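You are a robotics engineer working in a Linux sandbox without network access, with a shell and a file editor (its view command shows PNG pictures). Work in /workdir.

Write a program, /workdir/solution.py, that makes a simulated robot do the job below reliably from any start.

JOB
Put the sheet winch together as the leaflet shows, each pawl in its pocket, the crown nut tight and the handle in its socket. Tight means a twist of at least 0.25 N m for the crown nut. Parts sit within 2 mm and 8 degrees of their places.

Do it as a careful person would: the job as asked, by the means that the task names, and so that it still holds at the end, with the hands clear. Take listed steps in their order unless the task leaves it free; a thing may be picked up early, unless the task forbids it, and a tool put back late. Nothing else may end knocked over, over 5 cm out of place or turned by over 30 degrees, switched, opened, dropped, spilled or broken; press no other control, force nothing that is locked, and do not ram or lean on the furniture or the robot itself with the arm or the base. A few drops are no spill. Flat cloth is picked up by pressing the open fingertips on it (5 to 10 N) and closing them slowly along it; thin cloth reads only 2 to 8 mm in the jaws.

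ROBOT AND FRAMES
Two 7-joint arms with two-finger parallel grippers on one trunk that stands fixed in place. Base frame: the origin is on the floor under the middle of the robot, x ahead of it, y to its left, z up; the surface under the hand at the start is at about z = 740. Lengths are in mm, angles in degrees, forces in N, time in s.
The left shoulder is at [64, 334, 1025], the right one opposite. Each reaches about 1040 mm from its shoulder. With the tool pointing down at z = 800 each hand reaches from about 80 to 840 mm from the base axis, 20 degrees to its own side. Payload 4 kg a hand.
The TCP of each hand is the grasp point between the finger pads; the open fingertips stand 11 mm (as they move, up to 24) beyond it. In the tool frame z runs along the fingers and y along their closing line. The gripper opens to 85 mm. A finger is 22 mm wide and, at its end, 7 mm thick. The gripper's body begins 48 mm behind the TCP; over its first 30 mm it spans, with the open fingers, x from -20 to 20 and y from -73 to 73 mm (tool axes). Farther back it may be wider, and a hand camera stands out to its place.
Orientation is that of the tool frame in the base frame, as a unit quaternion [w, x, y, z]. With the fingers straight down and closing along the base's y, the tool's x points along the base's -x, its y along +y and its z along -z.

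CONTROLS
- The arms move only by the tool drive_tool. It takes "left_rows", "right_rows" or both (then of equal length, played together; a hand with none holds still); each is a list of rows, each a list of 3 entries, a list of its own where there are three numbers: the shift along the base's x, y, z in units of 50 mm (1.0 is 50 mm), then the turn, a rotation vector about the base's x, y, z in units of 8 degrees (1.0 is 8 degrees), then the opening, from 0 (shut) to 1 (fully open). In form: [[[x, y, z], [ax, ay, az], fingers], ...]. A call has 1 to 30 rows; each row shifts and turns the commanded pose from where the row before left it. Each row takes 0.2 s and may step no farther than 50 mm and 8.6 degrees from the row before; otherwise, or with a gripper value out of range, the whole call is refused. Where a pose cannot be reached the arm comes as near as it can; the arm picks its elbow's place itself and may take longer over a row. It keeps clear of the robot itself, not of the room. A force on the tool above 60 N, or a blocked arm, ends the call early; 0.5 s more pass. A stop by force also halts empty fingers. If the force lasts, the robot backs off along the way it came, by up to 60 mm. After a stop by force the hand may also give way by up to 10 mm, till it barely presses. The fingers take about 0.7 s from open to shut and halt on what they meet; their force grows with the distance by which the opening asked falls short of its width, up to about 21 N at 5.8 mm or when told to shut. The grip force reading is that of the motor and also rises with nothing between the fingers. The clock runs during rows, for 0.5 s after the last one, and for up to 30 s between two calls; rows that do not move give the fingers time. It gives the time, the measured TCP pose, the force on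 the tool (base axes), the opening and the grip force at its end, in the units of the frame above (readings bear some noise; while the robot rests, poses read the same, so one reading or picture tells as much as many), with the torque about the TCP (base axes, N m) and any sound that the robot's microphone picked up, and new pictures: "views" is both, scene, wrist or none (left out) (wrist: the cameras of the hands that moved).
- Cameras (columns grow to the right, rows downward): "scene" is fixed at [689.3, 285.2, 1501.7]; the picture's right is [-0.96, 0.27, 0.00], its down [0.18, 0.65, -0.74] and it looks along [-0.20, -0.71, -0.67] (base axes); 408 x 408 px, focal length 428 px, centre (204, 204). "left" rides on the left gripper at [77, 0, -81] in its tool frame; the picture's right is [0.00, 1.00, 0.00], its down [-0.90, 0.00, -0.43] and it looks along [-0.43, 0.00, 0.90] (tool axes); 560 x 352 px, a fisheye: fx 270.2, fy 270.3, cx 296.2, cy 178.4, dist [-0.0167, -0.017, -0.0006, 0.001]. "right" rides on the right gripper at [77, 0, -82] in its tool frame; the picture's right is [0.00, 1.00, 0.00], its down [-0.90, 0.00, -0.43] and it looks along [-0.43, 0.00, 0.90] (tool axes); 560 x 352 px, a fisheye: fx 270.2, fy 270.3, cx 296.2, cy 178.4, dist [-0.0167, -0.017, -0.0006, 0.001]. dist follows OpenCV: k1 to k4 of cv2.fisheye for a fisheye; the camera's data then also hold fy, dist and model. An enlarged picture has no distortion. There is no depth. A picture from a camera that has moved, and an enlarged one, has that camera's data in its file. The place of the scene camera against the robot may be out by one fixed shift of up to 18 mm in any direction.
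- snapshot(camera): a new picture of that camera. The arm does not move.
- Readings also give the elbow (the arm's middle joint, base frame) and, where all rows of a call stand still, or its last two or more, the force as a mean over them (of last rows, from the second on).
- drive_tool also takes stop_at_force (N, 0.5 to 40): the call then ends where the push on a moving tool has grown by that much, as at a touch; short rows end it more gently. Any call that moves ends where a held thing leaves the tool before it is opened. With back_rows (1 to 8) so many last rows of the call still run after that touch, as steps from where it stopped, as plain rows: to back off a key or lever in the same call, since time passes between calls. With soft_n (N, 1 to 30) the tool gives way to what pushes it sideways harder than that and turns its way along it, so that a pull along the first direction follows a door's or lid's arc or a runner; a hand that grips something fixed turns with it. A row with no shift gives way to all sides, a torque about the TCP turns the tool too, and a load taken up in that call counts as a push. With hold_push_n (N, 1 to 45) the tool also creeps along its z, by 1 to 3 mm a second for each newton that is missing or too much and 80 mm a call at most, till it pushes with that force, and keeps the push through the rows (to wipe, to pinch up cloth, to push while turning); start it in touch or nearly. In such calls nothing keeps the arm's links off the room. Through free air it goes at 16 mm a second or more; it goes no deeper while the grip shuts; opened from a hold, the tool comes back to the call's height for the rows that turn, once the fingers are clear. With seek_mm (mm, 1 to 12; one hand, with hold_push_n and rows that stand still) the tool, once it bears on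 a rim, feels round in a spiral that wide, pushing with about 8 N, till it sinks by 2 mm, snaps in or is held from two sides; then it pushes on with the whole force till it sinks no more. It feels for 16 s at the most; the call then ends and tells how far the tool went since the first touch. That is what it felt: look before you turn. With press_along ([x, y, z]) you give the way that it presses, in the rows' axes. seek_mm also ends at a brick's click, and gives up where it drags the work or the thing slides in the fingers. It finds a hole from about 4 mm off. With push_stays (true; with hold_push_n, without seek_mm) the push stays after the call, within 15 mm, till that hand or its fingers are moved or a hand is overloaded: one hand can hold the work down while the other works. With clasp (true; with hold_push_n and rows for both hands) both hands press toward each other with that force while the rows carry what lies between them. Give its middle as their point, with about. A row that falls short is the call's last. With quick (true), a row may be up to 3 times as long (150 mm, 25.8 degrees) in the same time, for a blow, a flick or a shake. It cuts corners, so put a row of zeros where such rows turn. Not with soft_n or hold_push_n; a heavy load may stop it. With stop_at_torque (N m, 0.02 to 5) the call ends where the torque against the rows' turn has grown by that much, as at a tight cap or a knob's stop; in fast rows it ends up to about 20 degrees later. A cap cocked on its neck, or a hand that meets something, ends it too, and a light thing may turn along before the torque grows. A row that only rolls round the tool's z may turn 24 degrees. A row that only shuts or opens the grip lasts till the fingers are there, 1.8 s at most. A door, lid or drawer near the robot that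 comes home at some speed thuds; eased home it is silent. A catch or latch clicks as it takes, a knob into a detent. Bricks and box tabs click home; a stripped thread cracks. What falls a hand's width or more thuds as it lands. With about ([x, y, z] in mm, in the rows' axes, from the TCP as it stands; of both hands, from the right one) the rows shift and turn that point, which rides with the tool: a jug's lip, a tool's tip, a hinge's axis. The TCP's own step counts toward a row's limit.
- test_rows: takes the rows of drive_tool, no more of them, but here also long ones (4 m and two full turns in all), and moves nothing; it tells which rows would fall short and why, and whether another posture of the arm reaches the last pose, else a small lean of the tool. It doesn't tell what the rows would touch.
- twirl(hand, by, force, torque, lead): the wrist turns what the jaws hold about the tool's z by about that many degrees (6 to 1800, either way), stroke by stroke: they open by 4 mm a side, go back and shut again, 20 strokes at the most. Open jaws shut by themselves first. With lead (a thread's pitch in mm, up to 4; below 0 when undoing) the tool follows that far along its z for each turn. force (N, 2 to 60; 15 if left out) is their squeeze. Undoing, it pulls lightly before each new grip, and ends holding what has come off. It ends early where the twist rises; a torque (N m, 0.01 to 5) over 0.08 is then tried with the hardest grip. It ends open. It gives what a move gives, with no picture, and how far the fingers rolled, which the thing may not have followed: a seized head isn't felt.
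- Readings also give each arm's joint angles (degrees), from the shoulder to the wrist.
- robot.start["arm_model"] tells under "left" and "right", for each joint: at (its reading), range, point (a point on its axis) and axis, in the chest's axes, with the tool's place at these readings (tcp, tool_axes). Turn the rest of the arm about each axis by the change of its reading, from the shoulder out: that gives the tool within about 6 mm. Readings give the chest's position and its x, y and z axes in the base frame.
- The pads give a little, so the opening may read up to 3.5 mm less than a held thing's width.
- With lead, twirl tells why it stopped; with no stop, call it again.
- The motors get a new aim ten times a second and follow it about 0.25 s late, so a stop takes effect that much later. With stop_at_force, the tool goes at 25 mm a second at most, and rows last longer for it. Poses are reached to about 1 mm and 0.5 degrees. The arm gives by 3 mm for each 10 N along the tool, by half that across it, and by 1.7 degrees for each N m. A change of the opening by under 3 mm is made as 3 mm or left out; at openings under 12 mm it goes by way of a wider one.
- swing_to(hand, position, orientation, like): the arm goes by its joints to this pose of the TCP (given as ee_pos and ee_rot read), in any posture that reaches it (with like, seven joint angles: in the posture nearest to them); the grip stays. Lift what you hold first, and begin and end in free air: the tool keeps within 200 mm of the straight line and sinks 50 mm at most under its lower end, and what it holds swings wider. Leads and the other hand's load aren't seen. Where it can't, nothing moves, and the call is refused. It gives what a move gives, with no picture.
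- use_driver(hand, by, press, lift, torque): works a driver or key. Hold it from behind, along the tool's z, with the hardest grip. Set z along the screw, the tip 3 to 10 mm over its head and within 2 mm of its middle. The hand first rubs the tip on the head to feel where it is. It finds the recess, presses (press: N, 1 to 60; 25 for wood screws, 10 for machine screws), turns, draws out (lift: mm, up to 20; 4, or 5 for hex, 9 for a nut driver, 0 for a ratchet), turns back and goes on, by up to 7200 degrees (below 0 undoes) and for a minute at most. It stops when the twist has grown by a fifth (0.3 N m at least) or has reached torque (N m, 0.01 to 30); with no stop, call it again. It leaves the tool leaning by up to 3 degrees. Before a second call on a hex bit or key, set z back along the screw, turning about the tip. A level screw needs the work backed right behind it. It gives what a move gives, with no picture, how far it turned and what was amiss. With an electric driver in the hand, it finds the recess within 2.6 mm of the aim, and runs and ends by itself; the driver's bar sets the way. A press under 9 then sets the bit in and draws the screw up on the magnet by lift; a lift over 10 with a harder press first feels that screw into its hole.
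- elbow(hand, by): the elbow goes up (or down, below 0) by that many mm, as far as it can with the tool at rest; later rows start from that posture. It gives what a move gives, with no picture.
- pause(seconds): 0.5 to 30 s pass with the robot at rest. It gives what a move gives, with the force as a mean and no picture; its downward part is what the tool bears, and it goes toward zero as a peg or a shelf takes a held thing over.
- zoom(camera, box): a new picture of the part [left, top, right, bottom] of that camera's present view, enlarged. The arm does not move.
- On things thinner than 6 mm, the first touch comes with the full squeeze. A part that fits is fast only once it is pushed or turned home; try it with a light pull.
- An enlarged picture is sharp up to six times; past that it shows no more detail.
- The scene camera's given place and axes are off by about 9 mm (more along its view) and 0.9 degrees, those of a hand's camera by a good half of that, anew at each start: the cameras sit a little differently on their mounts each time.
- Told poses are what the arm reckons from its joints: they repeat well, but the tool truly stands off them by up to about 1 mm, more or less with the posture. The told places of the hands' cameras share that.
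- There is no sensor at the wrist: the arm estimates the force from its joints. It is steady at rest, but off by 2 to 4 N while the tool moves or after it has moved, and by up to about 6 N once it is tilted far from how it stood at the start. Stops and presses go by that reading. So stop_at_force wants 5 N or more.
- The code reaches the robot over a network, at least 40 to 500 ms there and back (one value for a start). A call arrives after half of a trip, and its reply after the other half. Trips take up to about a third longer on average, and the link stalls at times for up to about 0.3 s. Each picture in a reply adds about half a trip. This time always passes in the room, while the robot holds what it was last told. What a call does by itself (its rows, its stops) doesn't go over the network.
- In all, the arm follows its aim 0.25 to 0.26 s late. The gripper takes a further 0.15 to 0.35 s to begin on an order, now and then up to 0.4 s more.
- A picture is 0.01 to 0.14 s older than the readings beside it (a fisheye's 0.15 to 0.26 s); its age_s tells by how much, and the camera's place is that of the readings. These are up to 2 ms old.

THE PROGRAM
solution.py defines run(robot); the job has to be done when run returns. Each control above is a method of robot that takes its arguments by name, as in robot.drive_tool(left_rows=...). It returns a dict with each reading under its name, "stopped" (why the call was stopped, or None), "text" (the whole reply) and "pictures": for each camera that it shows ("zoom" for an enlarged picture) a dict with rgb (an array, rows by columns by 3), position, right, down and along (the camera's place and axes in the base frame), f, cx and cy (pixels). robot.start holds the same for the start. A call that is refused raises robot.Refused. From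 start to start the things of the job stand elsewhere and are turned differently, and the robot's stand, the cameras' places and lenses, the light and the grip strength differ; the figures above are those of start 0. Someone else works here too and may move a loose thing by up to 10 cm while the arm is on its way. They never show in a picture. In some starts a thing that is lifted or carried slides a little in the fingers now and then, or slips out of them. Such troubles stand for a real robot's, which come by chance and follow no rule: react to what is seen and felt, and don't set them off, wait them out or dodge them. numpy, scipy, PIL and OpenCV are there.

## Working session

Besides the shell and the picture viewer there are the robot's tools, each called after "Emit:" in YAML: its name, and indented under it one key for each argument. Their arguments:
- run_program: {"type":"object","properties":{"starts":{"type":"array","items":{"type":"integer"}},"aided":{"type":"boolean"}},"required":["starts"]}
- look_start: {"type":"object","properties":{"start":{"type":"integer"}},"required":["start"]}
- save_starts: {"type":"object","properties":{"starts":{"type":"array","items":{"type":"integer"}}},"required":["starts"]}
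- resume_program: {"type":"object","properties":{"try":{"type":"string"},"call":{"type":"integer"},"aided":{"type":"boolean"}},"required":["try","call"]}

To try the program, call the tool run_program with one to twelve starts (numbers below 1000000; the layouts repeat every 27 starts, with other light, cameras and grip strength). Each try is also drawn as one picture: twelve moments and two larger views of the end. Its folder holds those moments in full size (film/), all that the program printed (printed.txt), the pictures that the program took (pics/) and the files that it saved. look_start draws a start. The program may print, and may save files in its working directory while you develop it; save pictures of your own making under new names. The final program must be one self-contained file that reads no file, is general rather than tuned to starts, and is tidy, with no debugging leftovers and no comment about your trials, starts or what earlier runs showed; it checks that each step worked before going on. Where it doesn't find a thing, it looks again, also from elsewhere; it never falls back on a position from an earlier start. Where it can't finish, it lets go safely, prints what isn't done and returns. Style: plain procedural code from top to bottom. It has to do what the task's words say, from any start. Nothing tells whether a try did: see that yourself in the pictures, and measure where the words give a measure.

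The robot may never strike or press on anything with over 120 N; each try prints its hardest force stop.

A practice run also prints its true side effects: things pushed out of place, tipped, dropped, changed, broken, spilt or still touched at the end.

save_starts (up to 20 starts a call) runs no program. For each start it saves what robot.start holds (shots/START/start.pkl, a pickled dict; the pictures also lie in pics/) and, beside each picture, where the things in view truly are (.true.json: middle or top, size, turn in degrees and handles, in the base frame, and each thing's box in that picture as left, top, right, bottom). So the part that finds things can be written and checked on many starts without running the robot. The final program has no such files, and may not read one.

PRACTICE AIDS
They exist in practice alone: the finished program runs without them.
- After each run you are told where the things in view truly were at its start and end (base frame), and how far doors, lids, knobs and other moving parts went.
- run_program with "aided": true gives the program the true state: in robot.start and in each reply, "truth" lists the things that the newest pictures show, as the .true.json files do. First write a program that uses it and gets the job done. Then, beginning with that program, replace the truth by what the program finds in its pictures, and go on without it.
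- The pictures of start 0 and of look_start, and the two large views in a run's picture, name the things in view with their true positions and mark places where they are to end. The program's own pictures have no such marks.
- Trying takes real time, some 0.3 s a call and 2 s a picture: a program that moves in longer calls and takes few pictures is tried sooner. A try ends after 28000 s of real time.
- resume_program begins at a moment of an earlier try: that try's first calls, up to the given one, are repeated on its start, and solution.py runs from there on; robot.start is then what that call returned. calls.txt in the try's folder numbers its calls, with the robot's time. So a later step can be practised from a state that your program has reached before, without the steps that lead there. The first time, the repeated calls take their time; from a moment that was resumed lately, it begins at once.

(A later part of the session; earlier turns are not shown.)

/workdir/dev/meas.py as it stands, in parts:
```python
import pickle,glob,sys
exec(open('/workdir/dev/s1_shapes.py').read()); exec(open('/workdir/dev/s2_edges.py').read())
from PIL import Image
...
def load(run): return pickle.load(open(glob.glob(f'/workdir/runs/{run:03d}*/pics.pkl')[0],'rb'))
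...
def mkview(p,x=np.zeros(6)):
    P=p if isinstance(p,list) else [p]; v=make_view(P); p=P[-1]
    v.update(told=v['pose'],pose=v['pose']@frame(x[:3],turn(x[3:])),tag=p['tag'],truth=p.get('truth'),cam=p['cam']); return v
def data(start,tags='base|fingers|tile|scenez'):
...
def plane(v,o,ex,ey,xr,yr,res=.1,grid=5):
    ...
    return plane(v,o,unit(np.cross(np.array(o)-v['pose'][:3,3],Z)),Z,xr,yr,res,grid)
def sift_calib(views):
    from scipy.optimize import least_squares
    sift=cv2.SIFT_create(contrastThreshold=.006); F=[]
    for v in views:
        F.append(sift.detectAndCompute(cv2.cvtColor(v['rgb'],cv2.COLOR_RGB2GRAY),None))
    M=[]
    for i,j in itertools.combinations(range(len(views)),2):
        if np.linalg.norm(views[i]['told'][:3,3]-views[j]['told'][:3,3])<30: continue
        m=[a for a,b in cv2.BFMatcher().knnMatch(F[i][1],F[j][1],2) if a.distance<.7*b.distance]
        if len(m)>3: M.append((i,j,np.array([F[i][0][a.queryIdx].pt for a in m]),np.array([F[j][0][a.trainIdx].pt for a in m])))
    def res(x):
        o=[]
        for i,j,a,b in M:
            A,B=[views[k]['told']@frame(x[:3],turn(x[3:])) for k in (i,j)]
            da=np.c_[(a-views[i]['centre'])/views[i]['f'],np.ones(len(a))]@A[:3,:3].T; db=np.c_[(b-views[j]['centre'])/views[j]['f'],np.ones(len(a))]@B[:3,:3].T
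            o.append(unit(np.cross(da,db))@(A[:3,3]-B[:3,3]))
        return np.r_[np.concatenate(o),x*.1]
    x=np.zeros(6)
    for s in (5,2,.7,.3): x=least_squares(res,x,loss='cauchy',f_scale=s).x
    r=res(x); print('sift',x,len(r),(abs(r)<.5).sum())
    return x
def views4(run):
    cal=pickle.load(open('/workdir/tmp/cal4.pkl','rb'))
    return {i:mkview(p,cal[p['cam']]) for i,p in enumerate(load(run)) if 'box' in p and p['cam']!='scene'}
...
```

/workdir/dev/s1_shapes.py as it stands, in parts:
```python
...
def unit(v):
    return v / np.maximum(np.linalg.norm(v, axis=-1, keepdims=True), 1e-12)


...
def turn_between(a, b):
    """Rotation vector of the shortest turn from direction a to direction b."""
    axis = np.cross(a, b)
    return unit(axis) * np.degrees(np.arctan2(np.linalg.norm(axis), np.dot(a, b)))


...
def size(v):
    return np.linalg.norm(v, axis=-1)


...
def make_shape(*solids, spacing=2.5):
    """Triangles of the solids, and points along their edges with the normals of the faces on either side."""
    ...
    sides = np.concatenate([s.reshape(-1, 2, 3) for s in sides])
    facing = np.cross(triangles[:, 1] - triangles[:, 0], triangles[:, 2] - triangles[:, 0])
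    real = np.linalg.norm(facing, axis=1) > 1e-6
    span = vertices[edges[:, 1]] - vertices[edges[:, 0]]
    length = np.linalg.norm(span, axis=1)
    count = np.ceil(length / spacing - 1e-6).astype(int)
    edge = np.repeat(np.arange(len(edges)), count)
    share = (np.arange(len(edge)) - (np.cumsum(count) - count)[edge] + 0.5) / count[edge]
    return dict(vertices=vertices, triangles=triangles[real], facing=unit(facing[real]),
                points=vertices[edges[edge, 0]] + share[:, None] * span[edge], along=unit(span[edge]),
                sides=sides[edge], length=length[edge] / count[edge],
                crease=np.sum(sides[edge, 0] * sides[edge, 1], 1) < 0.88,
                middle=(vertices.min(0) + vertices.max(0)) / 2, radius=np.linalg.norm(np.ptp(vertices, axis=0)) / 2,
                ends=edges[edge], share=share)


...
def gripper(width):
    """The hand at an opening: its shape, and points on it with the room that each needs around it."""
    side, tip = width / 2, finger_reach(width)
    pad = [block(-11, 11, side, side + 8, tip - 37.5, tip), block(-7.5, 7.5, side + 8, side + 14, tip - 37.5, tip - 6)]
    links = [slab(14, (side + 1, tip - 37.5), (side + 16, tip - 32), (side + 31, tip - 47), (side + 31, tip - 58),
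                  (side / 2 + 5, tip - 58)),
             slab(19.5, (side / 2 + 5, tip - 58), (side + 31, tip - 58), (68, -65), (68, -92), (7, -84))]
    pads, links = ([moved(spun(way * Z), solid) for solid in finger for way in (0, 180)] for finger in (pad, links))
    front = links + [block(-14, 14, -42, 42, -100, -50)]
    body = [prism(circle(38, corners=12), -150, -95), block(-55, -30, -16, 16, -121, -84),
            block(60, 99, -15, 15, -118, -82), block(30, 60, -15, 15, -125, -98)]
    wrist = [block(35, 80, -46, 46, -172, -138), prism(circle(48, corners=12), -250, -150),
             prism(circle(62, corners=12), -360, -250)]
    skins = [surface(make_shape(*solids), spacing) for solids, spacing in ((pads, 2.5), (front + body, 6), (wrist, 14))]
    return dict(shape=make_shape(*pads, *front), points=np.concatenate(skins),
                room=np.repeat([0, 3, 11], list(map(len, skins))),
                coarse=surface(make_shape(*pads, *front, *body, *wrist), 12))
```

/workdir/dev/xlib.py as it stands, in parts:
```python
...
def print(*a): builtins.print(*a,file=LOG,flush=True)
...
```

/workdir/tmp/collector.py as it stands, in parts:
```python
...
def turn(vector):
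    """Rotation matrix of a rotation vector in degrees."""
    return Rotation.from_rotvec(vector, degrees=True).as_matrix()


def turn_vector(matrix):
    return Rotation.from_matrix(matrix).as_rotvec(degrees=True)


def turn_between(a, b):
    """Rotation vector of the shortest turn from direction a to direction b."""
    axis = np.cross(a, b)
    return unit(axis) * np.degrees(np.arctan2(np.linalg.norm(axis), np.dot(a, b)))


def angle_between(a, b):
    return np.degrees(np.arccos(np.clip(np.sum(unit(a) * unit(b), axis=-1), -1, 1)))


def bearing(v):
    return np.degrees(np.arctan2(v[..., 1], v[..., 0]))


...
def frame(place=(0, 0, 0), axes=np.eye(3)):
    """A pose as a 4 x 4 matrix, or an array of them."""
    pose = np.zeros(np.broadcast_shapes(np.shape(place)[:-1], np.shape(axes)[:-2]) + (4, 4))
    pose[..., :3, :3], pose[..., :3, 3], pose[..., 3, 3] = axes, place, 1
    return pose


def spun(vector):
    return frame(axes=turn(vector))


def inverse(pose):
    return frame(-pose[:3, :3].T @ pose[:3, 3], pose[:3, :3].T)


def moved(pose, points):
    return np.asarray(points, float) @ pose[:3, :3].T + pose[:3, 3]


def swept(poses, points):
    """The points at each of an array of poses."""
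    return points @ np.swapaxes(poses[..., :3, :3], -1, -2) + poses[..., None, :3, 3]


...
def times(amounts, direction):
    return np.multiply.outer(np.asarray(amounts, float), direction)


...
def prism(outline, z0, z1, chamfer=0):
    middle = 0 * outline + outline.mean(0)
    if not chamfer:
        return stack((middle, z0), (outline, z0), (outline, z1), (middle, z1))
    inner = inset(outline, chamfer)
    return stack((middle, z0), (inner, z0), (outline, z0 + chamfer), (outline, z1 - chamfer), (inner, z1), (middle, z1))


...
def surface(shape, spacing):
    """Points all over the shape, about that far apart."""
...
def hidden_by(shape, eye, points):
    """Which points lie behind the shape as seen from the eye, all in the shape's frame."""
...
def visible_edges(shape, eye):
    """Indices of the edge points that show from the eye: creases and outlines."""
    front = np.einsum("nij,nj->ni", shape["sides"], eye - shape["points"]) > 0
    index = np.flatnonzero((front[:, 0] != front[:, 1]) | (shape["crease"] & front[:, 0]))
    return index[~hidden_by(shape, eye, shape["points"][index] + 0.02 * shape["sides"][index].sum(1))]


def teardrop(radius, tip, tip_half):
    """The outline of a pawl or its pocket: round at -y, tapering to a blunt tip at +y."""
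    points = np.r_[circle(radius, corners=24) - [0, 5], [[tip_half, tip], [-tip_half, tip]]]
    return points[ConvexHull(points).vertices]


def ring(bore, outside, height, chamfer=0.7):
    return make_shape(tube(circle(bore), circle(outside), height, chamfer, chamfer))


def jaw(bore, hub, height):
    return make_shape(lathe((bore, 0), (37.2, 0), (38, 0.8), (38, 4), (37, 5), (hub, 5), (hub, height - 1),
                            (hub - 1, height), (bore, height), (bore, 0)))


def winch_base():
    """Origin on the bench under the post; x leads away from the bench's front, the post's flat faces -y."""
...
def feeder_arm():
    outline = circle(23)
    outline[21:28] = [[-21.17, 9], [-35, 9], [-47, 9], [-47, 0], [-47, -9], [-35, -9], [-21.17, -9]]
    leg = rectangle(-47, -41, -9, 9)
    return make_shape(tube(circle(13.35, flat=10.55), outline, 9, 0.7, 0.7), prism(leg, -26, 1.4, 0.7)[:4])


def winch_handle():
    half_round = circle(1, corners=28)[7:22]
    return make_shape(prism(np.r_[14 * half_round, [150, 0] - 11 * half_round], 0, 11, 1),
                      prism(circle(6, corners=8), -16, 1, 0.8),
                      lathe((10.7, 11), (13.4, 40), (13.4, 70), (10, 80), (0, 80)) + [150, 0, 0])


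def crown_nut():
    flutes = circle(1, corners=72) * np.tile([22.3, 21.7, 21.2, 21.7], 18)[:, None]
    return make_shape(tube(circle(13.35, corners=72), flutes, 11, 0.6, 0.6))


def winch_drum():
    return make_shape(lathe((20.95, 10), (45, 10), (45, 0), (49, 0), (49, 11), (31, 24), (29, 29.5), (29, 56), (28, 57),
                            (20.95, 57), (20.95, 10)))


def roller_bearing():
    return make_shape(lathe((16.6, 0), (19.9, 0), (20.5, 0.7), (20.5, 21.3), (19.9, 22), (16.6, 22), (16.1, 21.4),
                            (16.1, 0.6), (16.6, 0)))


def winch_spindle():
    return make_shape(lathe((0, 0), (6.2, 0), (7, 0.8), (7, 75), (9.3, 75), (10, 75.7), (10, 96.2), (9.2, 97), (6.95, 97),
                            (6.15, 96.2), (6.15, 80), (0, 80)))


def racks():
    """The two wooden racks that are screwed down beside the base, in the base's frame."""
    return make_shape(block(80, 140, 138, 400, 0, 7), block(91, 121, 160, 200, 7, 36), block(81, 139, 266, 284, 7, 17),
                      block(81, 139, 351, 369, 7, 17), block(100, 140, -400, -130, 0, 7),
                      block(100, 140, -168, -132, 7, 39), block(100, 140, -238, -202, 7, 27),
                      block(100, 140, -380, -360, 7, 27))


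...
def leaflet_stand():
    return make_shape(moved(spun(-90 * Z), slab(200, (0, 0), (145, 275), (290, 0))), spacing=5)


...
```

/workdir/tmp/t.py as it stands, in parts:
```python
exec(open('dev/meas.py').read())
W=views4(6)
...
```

Emit:
resume_program:
  try: "015_start37"
  call: 42

```text
start 37: the program ran to its end; ended at 72 s after 4 calls; force stops 0; side effects: none; picture: runs/016_start37/film.png
truly, at the start (base frame, mm): pawl middle [513.0, 1.0, 747.0], turned 39.0 degrees; pawl middle [638.0, 172.0, 747.0], turned 79.0 degrees; pawl middle [813.0, 44.0, 747.0], turned 129.0 degrees; pawl middle [657.0, 118.0, 747.0], turned 139.0 degrees; winch spindle middle [770.0, -180.0, 796.0], turned -90.0 degrees; thrust washer middle [760.0, 330.0, 759.0], turned -90.0 degrees; roller bearing middle [517.0, -105.0, 751.0], turned 174.0 degrees; bearing spacer middle [571.0, 194.0, 745.0], turned -60.0 degrees; roller bearing middle [575.0, 118.0, 751.0], turned -65.0 degrees; winch drum middle [615.0, 295.0, 768.0], turned -102.0 degrees; wide-bore jaw middle [563.0, -215.0, 748.0], turned 149.0 degrees; stripper ring middle [677.0, -348.0, 745.0], turned -25.0 degrees; crown jaw middle [692.0, -175.0, 747.0], turned 150.0 degrees; nylon washer middle [755.0, 253.0, 759.0], turned -88.0 degrees; feeder arm middle [747.0, 18.0, 759.0], turned 57.0 degrees; winch handle middle [771.0, -307.0, 762.0], turned -155.0 degrees
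truly, at the end (base frame, mm): pawl middle [513.0, 1.0, 747.0], turned 39.0 degrees; pawl middle [638.0, 172.0, 747.0], turned 79.0 degrees; pawl middle [813.0, 44.0, 747.0], turned 129.0 degrees; pawl middle [657.0, 118.0, 747.0], turned 139.0 degrees; winch spindle middle [770.0, -180.0, 796.0], turned -90.0 degrees; thrust washer middle [760.0, 330.0, 759.0], turned -90.0 degrees; roller bearing middle [517.0, -105.0, 751.0], turned 174.0 degrees; bearing spacer middle [571.0, 194.0, 745.0], turned -60.0 degrees; roller bearing middle [575.0, 118.0, 751.0], turned -65.0 degrees; winch drum middle [615.0, 295.0, 768.0], turned -102.0 degrees; wide-bore jaw middle [563.0, -215.0, 748.0], turned 149.0 degrees; stripper ring middle [677.0, -348.0, 745.0], turned -25.0 degrees; crown jaw middle [692.0, -175.0, 747.0], turned 150.0 degrees; nylon washer middle [755.0, 253.0, 759.0], turned -88.0 degrees; feeder arm middle [747.0, 18.0, 759.0], turned 57.0 degrees; winch handle middle [771.0, -307.0, 762.0], turned -155.0 degrees
[-142.3, -48.2, -112.9, 63.9, -57.2, 70.7, 30.0] [ 303.  -123.9 1301. ]
dict_keys(['stopped', 'text', 'right hand would fall short', 'pictures']) right hand would fall short: row 14, 15, 16 (row 14: joint 1 at its end (1 is at the shoulder); short by 6.0 mm and 1.0 degrees; another posture of the arm reaches the last pose)
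t: 69.0
left_ee_pos: [261.3, 675.8, 1100.1]
left_ee_rot: [-0.001, 0.866, 0.5, 0.0]
left_wrist_force: [0.1, 1.7, -1.8]
left_moment: [-0.25, 0.15, 0.1]
left_gripper_width: 85.0
left_grip_force: 0.0
left_joint angles: [-53.6, 11.8, 8.2, 83.1, -1.6, 85.2, 1.8]
left_elbow: [107.0, 403.1, 1436.1]
right_ee_pos: [323.1, -612.4, 1091.1]
right_ee_rot: [-0.018, 0.903, -0.428, 0.025]
right_wrist_force: [-0.8, 0.3, -0.4]
right_moment: [-0.16, -0.03, 0.01]
right_gripper_width: 85.0
right_grip_force: 0.0
right_joint angles: [-175.9, -29.2, -89.8, 87.1, -32.8, 92.9, 33.8]
right_elbow: [269.0, -303.0, 1389.0]
right hand out of reach, approached as far as the arm can: row 14 (row 14: joint 1 at its end (1 is at the shoulder); short by 6.0 mm and 1.0 degrees)
right joints allow a turn about the tool's z of: [210.0, -140.0]
chest position: [-0.1, -0.1, 1024.7]
chest axes: [[1.0, -0.0001, 0.0], [0.0001, 1.0, 0.0001], [0.0, -0.0001, 1.0]]
[63.2        64.01016151 -8.6       ] (np.float64(531.3374421752984), np.float64(3.09315930372165), np.float64(80.81163597214838), np.float64(-0.8094614206568144), array([ 101.6826359 , -378.8574121 , 1440.65890977]))
t: 70.3
left_ee_pos: [261.0, 675.9, 1100.2]
left_ee_rot: [-0.001, 0.866, 0.5, 0.0]
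left_wrist_force: [0.0, 2.0, -1.8]
left_moment: [-0.27, 0.12, 0.09]
left_gripper_width: 85.0
left_grip_force: 0.0
left_joint angles: [-53.6, 11.8, 8.2, 83.2, -1.6, 85.2, 1.8]
left_elbow: [107.0, 403.1, 1436.1]
right_e [-175.7, -29.2, -89.7, 87.2, -32.7, 92.8, 33.8] [ 269.1 -302.1 1388.9]
t: 71.5
left_ee_pos: [261.1, 675.9, 1100.1]
left_ee_rot: [-0.001, 0.866, 0.5, 0.0]
left_wrist_force: [0.0, 1.9, -1.9]
left_moment: [-0.27, 0.13, 0.1]
left_gripper_width: 85.0
left_grip_force: 0.1
left_joint angles: [-53.6, 11.8, 8.2, 83.2, -1.6, 85.2, 1.8]
left_elbow: [107.0, 403.1, 1436.1]
right_ee [-175.2, -29.0, -89.3, 87.4, -32.5, 92.3, 33.8] [ 268.2 -301.  1390. ]
[62.8        63.81016151 -7.4       ] (np.float64(530.207338268525), np.float64(2.8093265939070062), np.float64(80.44248510387658), np.float64(-0.8546532180794714), array([  99.94153747, -376.55358831, 1441.09415065]))
```

```bash
cd /workdir; python -c "
import pickle
for n in range(29):
    s=pickle.load(open(f'shots/{n}/start.pkl','rb'))
    print(n,*[[round(a) for a in s[k]] for k in ('left_ee_pos','left_joint angles','right_ee_pos','right_joint angles')])
print(s['arm_model']['left'])
"
```

```text
0 [456, -56, 1154] [43, 38, -2, 33, 2, 109, 136] [425, -608, 1065] [-19, 21, 28, 78, -10, 83, -134]
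1 [390, 491, 1144] [-3, 7, 28, 81, -3, 92, -150] [375, 32, 1022] [50, 24, 2, 79, -1, 76, 132]
2 [416, 595, 1045] [-21, 19, 22, 84, -7, 78, -136] [374, 38, 1093] [49, 24, 0, 68, 0, 89, 131]
3 [431, 160, 1133] [8, 14, -22, 75, 5, 92, 150] [419, -188, 1137] [-14, 15, -48, 78, 11, 92, 148]
4 [434, 149, 1098] [0, 18, -36, 80, 10, 86, 145] [430, -164, 1080] [-11, 19, -49, 84, 14, 83, 142]
5 [448, 308, 1044] [127, -40, 84, 95, 40, 90, 134] [450, -97, 1070] [16, 22, -22, 77, 8, 83, 142]
6 [477, 260, 1060] [-8, 18, -24, 85, 7, 79, 164] [447, -109, 1111] [12, 20, -27, 72, 9, 90, 142]
7 [406, 216, 1115] [0, 8, -21, 86, 3, 87, 159] [412, -204, 1135] [-26, 16, -63, 80, 15, 92, 145]
8 [390, 245, 1132] [127, -29, 76, 89, 28, 97, 132] [450, -96, 1043] [10, 24, -31, 81, 12, 79, 138]
9 [421, 187, 1128] [-7, 13, -38, 79, 8, 90, 151] [415, -197, 1140] [-17, 14, -49, 78, 10, 92, 149]
10 [429, 166, 1114] [-2, 15, -36, 79, 9, 88, 147] [429, -167, 1085] [-7, 17, -42, 84, 11, 83, 145]
11 [369, 70, 1143] [36, 12, -5, 75, 1, 93, 139] [405, -219, 1124] [-37, 21, -78, 84, 20, 92, 141]
12 [429, 166, 1064] [-5, 17, -39, 87, 11, 80, 146] [427, -170, 1128] [-2, 15, -35, 77, 8, 91, 148]
13 [465, 516, 1053] [2, 21, 40, 83, -14, 80, -142] [376, 3, 1044] [46, 21, 0, 81, 0, 78, 134]
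14 [458, 494, 1054] [14, 22, 53, 86, -17, 81, -140] [375, 36, 1070] [53, 24, 6, 72, -2, 84, 133]
15 [450, 97, 1119] [17, 21, -22, 69, 8, 92, 143] [366, -279, 1150] [114, -26, 69, 90, 25, 100, 138]
16 [362, 101, 1146] [37, 9, 1, 78, 0, 93, 143] [402, -224, 1146] [-35, 15, -70, 80, 14, 94, 147]
17 [440, 134, 1066] [0, 20, -40, 82, 13, 82, 140] [463, -284, 1070] [-41, 33, -82, 85, 33, 89, 141]
18 [455, -71, 1058] [46, 36, 3, 53, -2, 90, 136] [272, -371, 1098] [-82, -22, -43, 107, -15, 89, -139]
19 [372, 55, 1147] [26, 16, -22, 71, 6, 94, 133] [459, -291, 1058] [-43, 32, -80, 88, 32, 86, 142]
20 [431, 162, 1133] [4, 15, -29, 75, 7, 92, 149] [443, -124, 1094] [6, 20, -33, 77, 10, 86, 142]
21 [450, 94, 1079] [16, 22, -23, 75, 8, 85, 142] [462, -286, 1088] [-41, 31, -80, 83, 30, 91, 144]
22 [431, 160, 1106] [-1, 16, -35, 80, 9, 87, 147] [431, -161, 1067] [-8, 19, -44, 86, 13, 81, 143]
23 [431, 159, 1088] [-1, 16, -35, 83, 9, 84, 146] [437, -145, 1053] [-1, 20, -38, 86, 12, 79, 142]
24 [434, 149, 1100] [6, 16, -27, 80, 7, 86, 147] [412, -204, 1076] [-31, 22, -72, 90, 21, 84, 138]
25 [416, 197, 1098] [-4, 11, -31, 86, 6, 84, 154] [360, -108, 1150] [36, 8, 0, 78, 0, 93, 144]
26 [427, 171, 1087] [-5, 16, -38, 84, 10, 84, 147] [431, -161, 1080] [-10, 19, -48, 84, 14, 83, 142]
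27 [453, -78, 1096] [46, 37, -1, 44, 1, 98, 134] [426, -461, 1123] [28, 15, 63, 83, -13, 90, -145]
28 [472, 586, 1064] [-9, 26, 38, 73, -16, 86, -135] [373, 50, 1057] [53, 25, 5, 72, -2, 83, 131]
{'at': [-9.32, 26.42, 37.88, 73.18, -15.94, 85.59, -134.61], 'range': [[-175.0, 175.0], [-126.0, 126.0], [-175.0, 175.0], [2.0, 145.0], [-175.0, 175.0], [-117.0, 117.0], [-175.0, 175.0]], 'point': [[60.0, 330.0, -128.4], [59.1, 335.3, 0.0], [150.5, 356.8, 188.4], [247.1, 367.5, 375.1], [397.2, 511.2, 357.3], [471.4, 586.3, 349.1], [471.6, 586.1, 181.7]], 'axis': [[0.0, 0.0, -1.0], [-0.1619, 0.9868, 0.0], [0.439, 0.072, 0.8956], [-0.6705, 0.6898, 0.2732], [0.6995, 0.7105, -0.077], [-0.7126, 0.7016, -0.0007], [0.0004, -0.0006, -1.0]], 'slides': [False, False, False, False, False, False, False], 'tcp': [471.6, 586.0, 39.6], 'tool_axes': [[-1.0, -0.001, -0.0004], [-0.001, 1.0, -0.0006], [0.0004, -0.0006, -1.0]]}
```

```bash
cd /workdir
python - <<'E'
import re
s=open('dev/s1_shapes.py').read()
s=re.sub(r'shape\["(\w+)"\]',r'shape.\1',s)
s=s.replace('''    return dict(vertices=vertices, triangles=triangles[real], facing=unit(facing[real]),
                points=vertices[edges[edge, 0]] + share[:, None] * span[edge], along=unit(span[edge]),
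                sides=sides[edge], length=length[edge] / count[edge],
                crease=np.sum(sides[edge, 0] * sides[edge, 1], 1) < 0.88,
                middle=(vertices.min(0) + vertices.max(0)) / 2, radius=np.linalg.norm(np.ptp(vertices, axis=0)) / 2,
                ends=edges[edge], share=share)''','''    middle = (vertices.min(0) + vertices.max(0)) / 2
    return SimpleNamespace(vertices=vertices, triangles=triangles[real], facing=unit(facing[real]),
                           points=vertices[edges[edge, 0]] + share[:, None] * span[edge], along=unit(span[edge]),
                           sides=sides[edge], length=length[edge] / count[edge],
                           crease=np.sum(sides[edge, 0] * sides[edge, 1], 1) < 0.88,
                           middle=middle, radius=size(vertices - middle).max(), sketches={})''')
s=s.replace('''    return dict(shape=make_shape(*pads, *front), points=np.concatenate(skins),
                room=np.repeat([0, 3, 11], list(map(len, skins))),
                coarse=''','''    return SimpleNamespace(shape=make_shape(*pads, *front), points=np.concatenate(skins),
                           room=np.repeat([0, 3, 11], list(map(len, skins))),
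                           coarse=''')
s=s.replace("    return unit(axis) * np.degrees(np.arctan2(np.linalg.norm(axis), np.dot(a, b)))","    return unit(axis + 1e-9 * X) * np.degrees(np.arctan2(size(axis), np.dot(a, b)))")
open('dev/s1_shapes.py','w').write(s)
m=open('dev/meas.py').read()
m=re.sub(r"\b(shape|v)\['(\w+)'\]",r'\1.\2',m)
m=m.replace("v.update(told","vars(v).update(told")
m=m.replace("exec(open('/workdir/dev/s1_shapes.py').read()); exec(open('/workdir/dev/s2_edges.py').read())","import time\nfor _f in sorted(glob.glob('/workdir/dev/s[0-9]_*.py')): exec(compile(open(_f).read(),_f,'exec'))")
m=m[:m.index('def sift_calib')]+m[m.index('def views4'):]
open('dev/meas.py','w').write(m)
E
python - <<'E'
import pickle,glob,cv2,numpy as np
D=pickle.load(open('/workdir/runs/015_start33/data.pkl','rb'))
names=set()
for p in D['pics'][:14]:
    print(p['tag'],cv2.imdecode(p['rgb'],1).shape,round(p['f']),round(p['cx']),round(p['cy']),np.round(p['position'],1),np.round(p['along'],4),p.get('age_s'))
for p in D['pics']:
    for t in p['truth'] or []: names.add(t['name'])
print(names); print(p.keys())
E
```

```text
scene (408, 408, 3) 560 204 204 [ 203.2 1107.2 1603.1] [ 0.2775 -0.7903 -0.5463] 0.106
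scenez (408, 408, 3) 1121 204 204 [ 203.2 1107.2 1603.1] [ 0.2775 -0.7903 -0.5463] 0.119
base (560, 560, 3) 700 260 421 [ 553.5  137.3 1024.5] [ 0.2447 -0.6864 -0.6848] 0.197
base (560, 560, 3) 715 287 435 [ 601.6  -47.8 1091. ] [ 0.0174 -0.0339 -0.9993] 0.191
fingers (560, 560, 3) 680 667 -4 [ 601.6  -47.8 1091. ] [ 0.0173 -0.0337 -0.9993] 0.191
fingers (560, 560, 3) 707 -118 -3 [ 601.6  -47.8 1091. ] [ 0.0173 -0.0338 -0.9993] 0.201
base (560, 560, 3) 698 277 426 [ 746.9 -197.4 1023.4] [-0.4751  0.5595 -0.6792] 0.215
tile (560, 560, 3) 599 709 659 [ 591.4 -160.1 1140.3] [-0.1716 -0.027  -0.9848] 0.218
tile (560, 560, 3) 809 759 232 [ 591.5 -160.1 1140.2] [-0.1719 -0.0268 -0.9847] 0.215
tile (560, 560, 3) 890 280 721 [ 591.5 -160.1 1140.2] [-0.1719 -0.0268 -0.9847] 0.192
tile (560, 560, 3) 1107 281 228 [ 591.5 -160.2 1140.1] [-0.172  -0.0268 -0.9847] 0.192
tile (560, 560, 3) 600 -149 660 [ 591.5 -160.2 1140.1] [-0.172  -0.0268 -0.9847] 0.193
tile (560, 560, 3) 811 -199 232 [ 591.5 -160.2 1140.2] [-0.1719 -0.0268 -0.9847] 0.203
tile (560, 560, 3) 599 709 659 [ 589.9 -418.8 1139.4] [-0.1693  0.0276 -0.9852] 0.213
{'winch drum', 'bearing spacer', 'wide-bore jaw', 'thrust washer', 'crown jaw', 'stripper ring', 'nylon washer', 'feeder arm', 'winch handle', 'pawl', 'roller bearing', 'winch spindle'}
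dict_keys(['position', 'right', 'down', 'along', 'f', 'cx', 'cy', 'age_s', 'rgb', 'tag', 'cam', 'truth'])
```

```bash
cd /workdir; git init -q 2>/dev/null; mv dev/s3_motion.py dev/s5_motion.py; mv dev/s2_edges.py tmp/old_s2.py
cat > dev/s2_kinds.py <<'E'


# ---------------------------------------------------------------- the parts

def sphere(count):
    """Directions spread evenly all round."""
    height, angle = 1 - 2 * np.arange(count) / (count - 1), np.arange(count) * np.pi * (3 - np.sqrt(5))
    return np.c_[np.sqrt(1 - height ** 2)[:, None] * np.c_[np.cos(angle), np.sin(angle)], height]


def distinct(directions, twins, apart):
    kept = []
    for direction in directions:
        if not kept or angle_between((twins[:, :3, :3] @ direction)[:, None], np.array(kept)).min() > apart:
            kept.append(direction)
    return np.array(kept)


def make_kind(name, shape, grips=(), turns=1, flips=False, lift=0.0):
    """A kind of thing. Its twins are the moves that leave it looking the same, its rests the directions in it that
    can point up when it lies on a level top. A grip is a point in it, the closing line and the width there."""
    twins = spun(times(np.arange(turns) * 360 / turns, Z))
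    if flips:
        twins = np.r_[twins, twins @ frame(2 * shape.middle[2] * Z, turn(180 * Y))]
    volumes = np.linalg.det(shape.triangles)
    weight = volumes @ shape.triangles.sum(1) / 4 / volumes.sum()
    hull = ConvexHull(shape.vertices - weight)
    downs, heights = hull.equations[:, :3], -hull.equations[:, 3]
    order = np.argsort(heights)
    steady = ((downs * heights[:, None]) @ downs.T < heights + 1e-4).all(1)
    return SimpleNamespace(name=name, shape=shape, grips=grips, twins=twins, round=turns > 4, lift=lift,
                           hull=shape.vertices[hull.vertices], rests=distinct(-downs[order[steady[order]]], twins, 25),
                           skin=surface(shape, max(2, shape.radius / 60)))


def make_kinds():
    def across(width, *heights):
        return [(height * Z, Y, width) for height in heights]

    def plain_ring(name, shape, lift=0.0):
        width, _, height = np.ptp(shape.vertices, axis=0)
        return make_kind(name, shape, across(width, height / 2), 24, True, lift)

    feeder_grips = [(4.5 * Z, turn(angle * Z) @ Y, 46) for angle in (0, -15, 15, -30, 30)]
    handle_grips = [([x, 0, 5.5], line, width) for x in (85, 70, 100, 55) for line, width in ((Y, 28 - x / 25), (Z, 11))]
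    kinds = [make_kind("base", winch_base(), turns=4),
             make_kind("racks", racks()),
             make_kind("leaflet", leaflet_stand()),
             make_kind("pawl", make_shape(prism(teardrop(6, 12, 2.5), 0, 15, 0.8), spacing=1.5),
                       [([0, 0.5, 7.5], Y, 23)], flips=True),
             make_kind("spindle", winch_spindle(), across(20, 86), 8, lift=8),
             plain_ring("thrust washer", ring(15.35, 25.5, 4), lift=17),
             plain_ring("roller bearing", roller_bearing()),
             plain_ring("bearing spacer", ring(15.35, 19.5, 10)),
             make_kind("drum", winch_drum(), across(58, 45), 24),
             make_kind("wide-bore jaw", jaw(20.95, 26, 16), across(52, 11) + across(76, 2.5), 24),
             plain_ring("stripper ring", ring(26.35, 29.8, 10.5)),
             make_kind("crown jaw", jaw(15.35, 25, 14), across(50, 10) + across(76, 2.5), 24),
             plain_ring("nylon washer", ring(15.35, 24, 3.8), lift=17),
             make_kind("feeder arm", feeder_arm(), feeder_grips),
             plain_ring("crown nut", crown_nut()),
             make_kind("handle", winch_handle(), handle_grips)]
    return {kind.name: kind for kind in kinds}


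def resting(kind, ups, yaws):
    """Poses with each of these directions up, at each yaw: the middle over the origin, the lowest point at z = 0."""
    axes = np.array([turn(yaw * Z) @ turn(turn_between(up, Z)) for up in ups
                     for yaw in yaws[:1 if kind.round and abs(up[2]) > 0.999 else None]])
    place = -axes @ kind.shape.middle
    place[:, 2] = -(axes[:, 2] @ kind.hull.T).min(1)
    return frame(place, axes)


def middle_of(thing):
    return moved(thing.pose, thing.kind.shape.middle)


def located(job, *left_out):
    return [thing for thing in job.things if thing.pose is not None and not any(thing is other for other in left_out)]
E
cat > dev/s3_edges.py <<'E'


# ---------------------------------------------------------------- fitting shapes to the edges in pictures

def camera_pose(picture):
    axes = np.c_[picture["right"], picture["down"], picture["along"]]
    return frame(picture["position"], Rotation.from_matrix(axes).as_matrix())


def make_view(pictures):
    """One view out of enlarged pictures taken from one place. Its energy is the structure tensor (xx, xy, yy),
    scaled so that the grain is about 1, and zero where no picture reaches."""
    pose, pictures = camera_pose(pictures[-1]), sorted(pictures, key=lambda picture: picture["f"])
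    f = pictures[len(pictures) // 2]["f"]
    spans = np.array([([[0, 0], p["rgb"].shape[1::-1]] - np.array([p["cx"], p["cy"]])) * f / p["f"] for p in pictures])
    corner = spans[:, 0].min(0)
    width, height = np.round(spans[:, 1].max(0) - corner).astype(int)
    rgb, energy = np.zeros((height, width, 3), np.uint8), np.zeros((height, width, 3), np.float32)
    seen = np.zeros((height, width), np.uint8)
    for picture, span in zip(pictures, spans - corner):
        (left, top), (right, bottom), scale = *np.round(span).astype(int), f / picture["f"]
        warp = np.c_[scale * np.eye(2), span[0] - [left, top] + (scale - 1) / 2]
        warped = cv2.warpAffine(np.ascontiguousarray(picture["rgb"], np.uint8), warp, (right - left, bottom - top),
                                flags=cv2.INTER_CUBIC, borderMode=cv2.BORDER_REPLICATE)
        smooth = cv2.GaussianBlur(np.sqrt(warped.astype(np.float32) + 20), (0, 0), 1.0)
        gx, gy = cv2.Scharr(smooth, -1, 1, 0)[3:-3, 3:-3], cv2.Scharr(smooth, -1, 0, 1)[3:-3, 3:-3]
        tensor = cv2.merge([cv2.transform(a * b, np.ones((1, 3))) for a, b in ((gx, gx), (gx, gy), (gy, gy))])
        grain = max(float(np.percentile(tensor[::3, ::3, 0] + tensor[::3, ::3, 2], 20)), 0.3)
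        inside = np.s_[top + 3:bottom - 3, left + 3:right - 3]
        rgb[inside], energy[inside], seen[inside] = warped[3:-3, 3:-3], tensor / grain, 1
    return SimpleNamespace(pose=pose, f=f, centre=-corner - 0.5, rgb=rgb, seen=seen, energy=energy, covers=[])


def project(view, points):
    local = moved(inverse(view.pose), points)
    return local[..., :2] / np.maximum(local[..., 2:], 1) * view.f + view.centre


def pick_pixels(image, pixels):
    column, row = np.moveaxis(np.clip(np.round(pixels), 0, np.array(image.shape[1::-1]) - 1).astype(int), -1, 0)
    return image[row, column]


def sample(image, pixels):
    pixels = pixels.astype(np.float32)
    return cv2.remap(image, pixels[..., 0], pixels[..., 1], cv2.INTER_LINEAR, borderMode=cv2.BORDER_REPLICATE)


def in_sight(eye, points, covers):
    """Which points none of the covers (shape and pose) hides from the eye."""
    clear = np.ones(len(points), bool)
    for shape, pose in covers:
        local_eye, local = moved(inverse(pose), eye), moved(inverse(pose), points)
        bounds = (np.array([shape.vertices.min(0), shape.vertices.max(0)])[:, None] - local_eye) / (local - local_eye + 1e-9)
        near = clear & (bounds.min(0).max(1) < np.minimum(bounds.max(0).min(1), 0.998))
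        if near.any():
            clear[near] = ~hidden_by(shape, local_eye, local[near])
    return clear


def showing(view, shape, pose, covers):
    """Indices of the shape's edge points that the view shows."""
    index = visible_edges(shape, moved(inverse(pose), view.pose[:3, 3]))
    index = index[pick_pixels(view.seen, project(view, moved(pose, shape.points[index]))) > 0]
    return index[in_sight(view.pose[:3, 3], moved(pose, shape.points[index]), covers + view.covers)]


def match_edges(view, points, along, reach):
    """For model edge points: the direction in which each is measured, the way to the best edge in the picture
    (mm), that edge's strength (0 to 1), and the size of a pixel there."""
    local, pixels = moved(inverse(view.pose), points), project(view, points)
    pixel = np.maximum(local[:, 2:], 20) / view.f
    normal = unit(project(view, points + 0.1 * along) - pixels)[:, ::-1] * [1, -1]
    span = int(1.6 * reach / np.median(pixel) + 3)
    steps = np.arange(-span, span + 1)
    energy = sample(view.energy, pixels[:, None] + steps[:, None] * normal[:, None])
    nx, ny = normal[:, :1], normal[:, 1:]
    across = np.maximum(energy[..., 0] * nx * nx + 2 * energy[..., 1] * nx * ny + energy[..., 2] * ny * ny, 0)
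    askew = np.sqrt(np.maximum(energy[..., 0] + energy[..., 2] - across, 0))[:, 1:-1]
    across = np.sqrt(across)
    before, here, after = across[:, :-2], across[:, 1:-1], across[:, 2:]
    peak = (here >= before) & (here > after)
    offset = (steps[1:-1] + 0.5 * peak * (after - before) / np.maximum(2 * here - before - after, 1e-6)) * pixel
    strength = np.maximum(here - 2 * askew - 1.5, 0) * peak
    strength = strength / (strength + 3)
    best = np.arange(len(points)), np.argmax(strength * np.exp(-(offset / np.maximum(reach, pixel)) ** 2), 1)
    direction = np.c_[normal, -np.sum(normal * local[:, :2], 1) / local[:, 2]] @ view.pose[:3, :3].T
    return direction, np.where(strength[best] > 0, offset[best], 0), strength[best], pixel[:, 0]


def refine(shape, pose, views, covers, reach, slack=(20, 20, 20, 20, 20, 20)):
    """Fit a shape to the views, from up to reach mm off. Slack is how far it is likely to be from the given pose,
    along and about the base's axes. Gives the pose, the share of its edges that were found, and their length."""
    middle, shift, axes = moved(pose, shape.middle), np.zeros(3), np.eye(3)
    margin = [shape.radius * view.f / size(middle - view.pose[:3, 3]) for view in views]
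    views = [view for view, extra in zip(views, margin)
             if (abs(project(view, middle) - np.array(view.seen.shape[::-1]) / 2) < np.array(view.seen.shape[::-1]) / 2 + extra).all()]
    fitted = pose
    for step, reach in enumerate(np.geomspace(reach, 0.4, int(4 + 3 * np.log(reach / 0.4)))):
        if step % 3 == 0:
            shown = [(view, index) for view in views for index in [showing(view, shape, fitted, covers)] if len(index)]
        if not shown:
            return pose, 0.0, 0.0
        matches = []
        for view, index in shown:
            points, along = moved(fitted, shape.points[index]), shape.along[index] @ fitted[:3, :3].T
            length = shape.length[index] * size(np.cross(along, unit(points - view.pose[:3, 3])))
            matches.append((points, length, *match_edges(view, points, along, reach)))
        points, length, direction, offset, strength, pixel = map(np.concatenate, zip(*matches))
        blur = np.maximum(reach, pixel)
        weight = length * strength / (1 + (1.5 * offset / blur) ** 2) / (4 * blur ** 2)
        slope = np.c_[direction, np.radians(np.cross(points - middle - shift, direction))]
        prior = 1 / np.square(slack)
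        change = np.linalg.solve(slope.T @ (slope * weight[:, None]) + np.diag(prior),
                                 slope.T @ (weight * offset) - prior * np.r_[shift, turn_vector(axes)])
        shift, axes = shift + change[:3], turn(change[3:]) @ axes
        fitted = frame(middle + shift - axes @ middle, axes) @ pose
    found = strength * np.exp(-((offset - slope @ change) / (0.5 + pixel)) ** 2)
    return fitted, found @ length / length.sum(), length.sum()
E
cat > dev/s4_search.py <<'E'


# ---------------------------------------------------------------- searching for things

SIDES = sphere(400)
SIDE_TREE = cKDTree(SIDES)
BINS = 8


def sketch(shape, side):
    """An even sample of the edges that show from one of the sides: points and their directions."""
    if side not in shape.sketches:
        index = visible_edges(shape, shape.middle + 2000 * SIDES[side] + 0.1)
        length = np.cumsum(shape.length[index] * size(np.cross(shape.along[index], SIDES[side])))
        index = index[np.searchsorted(length, (np.arange(120) + 0.5) / 120 * length[-1])]
        shape.sketches[side] = shape.points[index], shape.along[index]
    return shape.sketches[side]


def strange_edges(view, known):
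    """The edges in a view that no known thing accounts for: the ray to each, its heading on a level plane, and its
    strength."""
    if not hasattr(view, "edges"):
        xx, xy, yy = cv2.split(view.energy)
        power, angle = cv2.cartToPolar(xx - yy, 2 * xy)
        gx, gy = cv2.polarToCart(np.minimum(np.sqrt(power), 500), angle / 2)
        row, column = np.nonzero(cv2.Canny((gx * 20).astype(np.int16), (gy * 20).astype(np.int16), 60, 100, L2gradient=True))
        rays = np.c_[(np.c_[column, row] - view.centre) / view.f, np.ones(len(row))]
        tangents = np.c_[gy[row, column], -gx[row, column], np.zeros(len(row))]
        view.edges = row, column, rays, np.cross(rays, tangents), size(tangents) ** 2 / (size(tangents) ** 2 + 60)
    free = view.seen.copy()
    for shape, pose, bare in [(*cover, False) for cover in view.covers] + [
            (thing.kind.shape, thing.pose, thing.kind.name in ("base", "racks")) for thing in known]:
        if bare:
            index = visible_edges(shape, moved(inverse(pose), view.pose[:3, 3]))
            ends = shape.points[index, None] + (shape.along * shape.length[:, None])[index, None] * [[-0.5], [0.5]]
        else:
            ends = shape.triangles
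        ends = moved(pose, ends)
        ends = ends[(moved(inverse(view.pose), ends)[..., 2] > 5).all(1)]
        outlines = list(np.round(project(view, ends)).astype(np.int32))
        cv2.polylines(free, outlines, True, 0, 5)
        for outline in [] if bare else outlines:
            cv2.fillConvexPoly(free, outline, 0)
    row, column, rays, planes, strength = view.edges
    rays, planes = rays @ view.pose[:3, :3].T, planes @ view.pose[:3, :3].T
    keep = (free[row, column] > 0) & (unit(rays)[:, 2] < -0.3)
    slant = rays[keep, :2] / -rays[keep, 2:]
    order = np.argsort(slant[:, 0])
    return slant[order], bearing(np.cross(Z, planes[keep]))[order], strength[keep][order]


def edge_maps(edges, eye, middle, cell, half):
    """Edges cast on the level plane round the middle, as one blurred map for each heading, less the clutter."""
    slant, heading, strength = edges
    drop = eye[2] - middle[2]
    near = slice(*np.searchsorted(slant[:, 0], (middle[0] - eye[0] + np.array([-half, half]) * cell) / drop))
    cells = np.round((eye[:2] - middle[:2] + slant[near] * drop) / cell).astype(int)
    inside = abs(cells[:, 1]) <= half
    cells, heading, strength = cells[inside] + half, heading[near][inside] * BINS / 180, strength[near][inside]
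    maps = np.zeros((2 * half + 1, 2 * half + 1, BINS), np.float32)
    for step in (-1, 0, 1):
        nearest = np.round(heading).astype(int) + step
        np.add.at(maps, (cells[:, 0], cells[:, 1], nearest % BINS), strength * np.exp(-(heading - nearest) ** 2))
    return maps


def rough_poses(kind, attitudes, sights, tiles, tile, level):
    """Slide the kind in each attitude over square tiles of a level plane. Gives the best scores with their poses."""
    cell, peaks = float(np.clip(kind.shape.radius / 12, 1.5, 6)), []
    height = swept(attitudes, kind.shape.middle[None])[:, 0, 2].mean()
    reach, templates = int(tile / 2 / cell) + 1, {}
    for place in tiles:
        middle, total, count = np.r_[place, level + height], 0, 0.7
        ground = middle + cell * np.dstack([*np.mgrid[-reach:reach + 1, -reach:reach + 1], np.zeros((2 * reach + 1,) * 2)])
        for view, edges in sights:
            side = SIDE_TREE.query(unit(view.pose[:3, 3] - middle))[1]
            seen = pick_pixels(view.seen, project(view, ground)).ravel()
            if SIDES[side, 2] < 0.4 or seen.mean() < 0.2:
                continue
            if side not in templates:
                templates[side] = template(kind.shape, frame(-height * Z) @ attitudes, SIDES[side], cell)
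            weights, cells, margin = templates[side]
            maps = edge_maps(edges, view.pose[:3, 3], middle, cell, reach + margin)
            maps = np.tanh(cv2.GaussianBlur(maps, (0, 0), 0.8) * (3 * size(view.pose[:3, 3] - middle) / view.f / cell))
            maps = (maps - cv2.blur(maps, (9, 9)).mean(2, keepdims=True)).astype(np.float32).transpose(2, 0, 1).copy()
            windows = sliding_window_view(maps, ground.shape[:2], axis=(1, 2))[cells].reshape(len(cells[0]), -1)
            total, count = total + (weights @ windows) * seen, count + seen
        if np.ndim(total):
            score = (total.max(0) / count).reshape(ground.shape[:2])
            for index in np.flatnonzero((score >= cv2.dilate(score, np.ones((9, 9)))) & (score > 0.1)):
                pose = frame(ground.reshape(-1, 3)[index] - height * Z) @ attitudes[total[:, index].argmax()]
                peaks.append((score.flat[index], pose))
    return peaks


def template(shape, attitudes, toward, cell):
    """For each attitude, the weights of the cells (heading, x, y) on z = 0 that its edges cover, seen from a side."""
    sides = SIDE_TREE.query(toward @ attitudes[:, :3, :3])[1]
    points, along = np.swapaxes([sketch(shape, side) for side in sides], 0, 1)
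    cast = (np.eye(4) - np.outer(np.r_[toward, 0], np.r_[Z, 0]) / toward[2]) @ attitudes
    x, y, _ = np.moveaxis(np.round(swept(cast, points) / cell).astype(int), -1, 0)
    heading = np.round(bearing(along @ np.swapaxes(cast[:, :3, :3], 1, 2)) * BINS / 180).astype(int) % BINS
    margin = max(abs(x).max(), abs(y).max())
    layout = (BINS, 2 * margin + 1, 2 * margin + 1)
    used, column = np.unique(np.ravel_multi_index((heading, x + margin, y + margin), layout).ravel(), return_inverse=True)
    weights = csr_matrix((np.full(x.size, 1 / x.shape[1], np.float32), (np.arange(x.size) // x.shape[1], column)))
    return weights, np.unravel_index(used, layout), margin


def best_apart(kind, peaks, count):
    """The poses of the best peaks that lie apart from each other."""
    poses = []
    for _, pose in sorted(peaks, key=lambda peak: -peak[0]):
        middle = moved(pose, kind.shape.middle)
        if len(poses) < count and all(size(middle - moved(other, kind.shape.middle)) > kind.shape.radius / 3 for other in poses):
            poses.append(pose)
    return poses
E
cat > tmp/t1.py <<'E'
exec(open('/workdir/dev/meas.py').read())
t=time.time(); K=make_kinds(); print(time.time()-t)
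for k in K.values(): print(k.name,len(k.skin),len(k.shape.points),round(k.shape.radius),np.round(k.rests,2).tolist())
base=K['base']
for n in map(int,sys.argv[1:]):
    V,bench,T=data(n,'base|scenez')
    for v in V:
        t=time.time()
        if v.cam=='scene': tiles=[(x,y) for x in range(0,1001,200) for y in range(-1000,1001,200)]
        else: tiles=[bench[:2,3]+[17,-12]]
        P=rough_poses(base,resting(base,[Z],np.arange(0,90,7.5)),[(v,strange_edges(v,[]))],tiles,200 if v.cam=='scene' else 100,740)
        o=[]
        for p in best_apart(base,P,3):
            q,s,l=refine(base.shape,p,[v],[],10,(30,30,20,1,1,10))
            o.append('%s -> %s %.1f s%.2f'%(np.round(p[:2,3]-bench[:2,3]),np.round(q[:3,3]-bench[:3,3],1),(bearing(q[:3,0])-bearing(bench[:3,0])+45)%90-45,s))
        print(n,v.cam,np.round(sorted([p[0] for p in P])[::-1][:3],2),' | '.join(o),round(time.time()-t,1))
E
export OMP_NUM_THREADS=1; python tmp/t1.py 27 32 28
```

```text
0.18947148323059082
base 18993 7865 128 [[0.0, 0.0, 1.0], [-0.0, 0.89, -0.45], [-0.0, 0.0, -1.0]]
racks 1819 3352 402 [[-0.0, -0.0, 1.0], [-1.0, 0.0, 0.0], [0.0, -0.01, -1.0], [0.93, 0.02, -0.37]]
leaflet 21755 822 283 [[0.88, 0.0, -0.47], [-0.88, -0.0, -0.47], [-0.0, -0.0, 1.0], [0.0, -1.0, -0.0], [-0.0, 1.0, 0.0]]
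pawl 345 541 14 [[0.98, -0.21, -0.0], [0.0, 0.0, -1.0], [0.13, 0.99, -0.0], [-0.0, -1.0, -0.0]]
spindle 1655 3264 49 [[-0.44, 0.9, 0.04], [0.0, 0.0, -1.0], [0.0, 0.0, 1.0]]
thrust washer 1081 1344 26 [[0.0, -0.0, -1.0], [0.83, 0.56, -0.0]]
roller bearing 1722 1824 23 [[0.0, 0.0, 1.0], [0.9, -0.44, 0.0]]
bearing spacer 847 1248 20 [[0.0, -0.0, -1.0], [-0.07, -1.0, -0.0]]
drum 9352 4368 57 [[-0.0, -0.0, 1.0], [-0.0, -0.0, -1.0], [-0.82, -0.4, -0.41]]
wide-bore jaw 2976 2304 39 [[-0.0, -0.0, 1.0], [0.0, -0.0, -1.0]]
stripper ring 1238 1440 30 [[0.0, 0.0, 1.0], [0.56, -0.83, 0.0]]
crown jaw 3098 2352 39 [[-0.0, -0.0, 1.0], [0.0, -0.0, -1.0]]
nylon washer 659 1152 24 [[0.0, -0.0, -1.0], [-0.98, 0.2, -0.0]]
feeder arm 1767 1804 40 [[-0.0, -0.0, -1.0], [-0.38, 0.0, 0.93], [0.31, 0.95, -0.0], [0.31, -0.95, -0.0], [0.0, 0.88, 0.47], [-0.0, -0.88, 0.47], [1.0, 0.0, 0.0], [-1.0, 0.07, 0.0]]
crown nut 1090 1908 23 [[-0.0, -0.0, 1.0], [0.0, -1.0, 0.0]]
handle 4907 4752 98 [[-0.02, 1.0, 0.06], [-0.02, -1.0, 0.06], [-0.1, 0.01, 0.99], [0.41, 0.05, -0.91]]
27 scene [0.26 0.24 0.14] [-5.  9.] -> [-6.3  3.3 -7.9] -0.3 s0.46 0.8
27 right [0.18] [ 5. -6.] -> [3.3 6.  7.8] -0.1 s0.68 0.2
27 right [0.22] [5. 0.] -> [-1.4 -3.1 10.5] 0.3 s0.66 0.2
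27 right [0.18] [-1.  6.] -> [-1.3 -9.5  6.7] 0.3 s0.77 0.3
27 left [0.15] [-7.  0.] -> [1.7 0.4 2.2] 0.3 s0.66 0.2
27 left [0.17] [ -1. -12.] -> [-1.5 -0.2  3.6] 0.3 s0.48 0.2
27 left [0.16] [5. 6.] -> [-2.6 -1.8  2.8] 0.2 s0.63 0.3
32 scene [0.21] [-20.  30.] -> [-15.7  13.6   7.7] 0.6 s0.52 0.6
32 right [0.19] [ 5. -6.] -> [ 4.4 -1.6 -4.6] 0.1 s0.63 0.2
32 right [0.18] [17.  6.] -> [ 5.2 -1.6  3.4] -0.1 s0.38 0.2
32 right [0.19] [-1.  6.] -> [ 1.5 -0.4 -6. ] 0.4 s0.73 0.2
32 left [0.18] [-13. -12.] -> [-8.5 -0.7  2.6] 0.2 s0.69 0.2
32 left [0.17] [11. -6.] -> [10.   2.5  3.9] -0.1 s0.11 0.2
32 left [0.15] [-1. 12.] -> [-6.4  5.5 -0.2] 0.5 s0.60 0.2
28 scene [0.27 0.23 0.11] [-18.  -8.] -> [-10.5 -11.9  -3.1] -0.8 s0.52 | [-146.  -80.] -> [-166.   -77.1   20.7] -0.8 s0.17 0.6
28 left [0.15] [-13.  -6.] -> [-7.6 -6.9 -4.9] -0.2 s0.67 0.2
28 left [0.16] [-1. 12.] -> [-6.8  5.1 -7.6] 0.1 s0.44 0.2
28 left [0.14] [-7. 18.] -> [-4.1 11.8 -0.1] 0.2 s0.56 0.2
28 right [0.16] [5. 6.] -> [-3.5 -2.   1.3] -0.2 s0.62 0.2
28 right [0.17] [-1.  6.] -> [-1.9 -2.5  2.5] 0.1 s0.46 0.3
28 right [0.16] [-1.  6.] -> [-0.1 -2.   2.8] 0.3 s0.62 0.2
```

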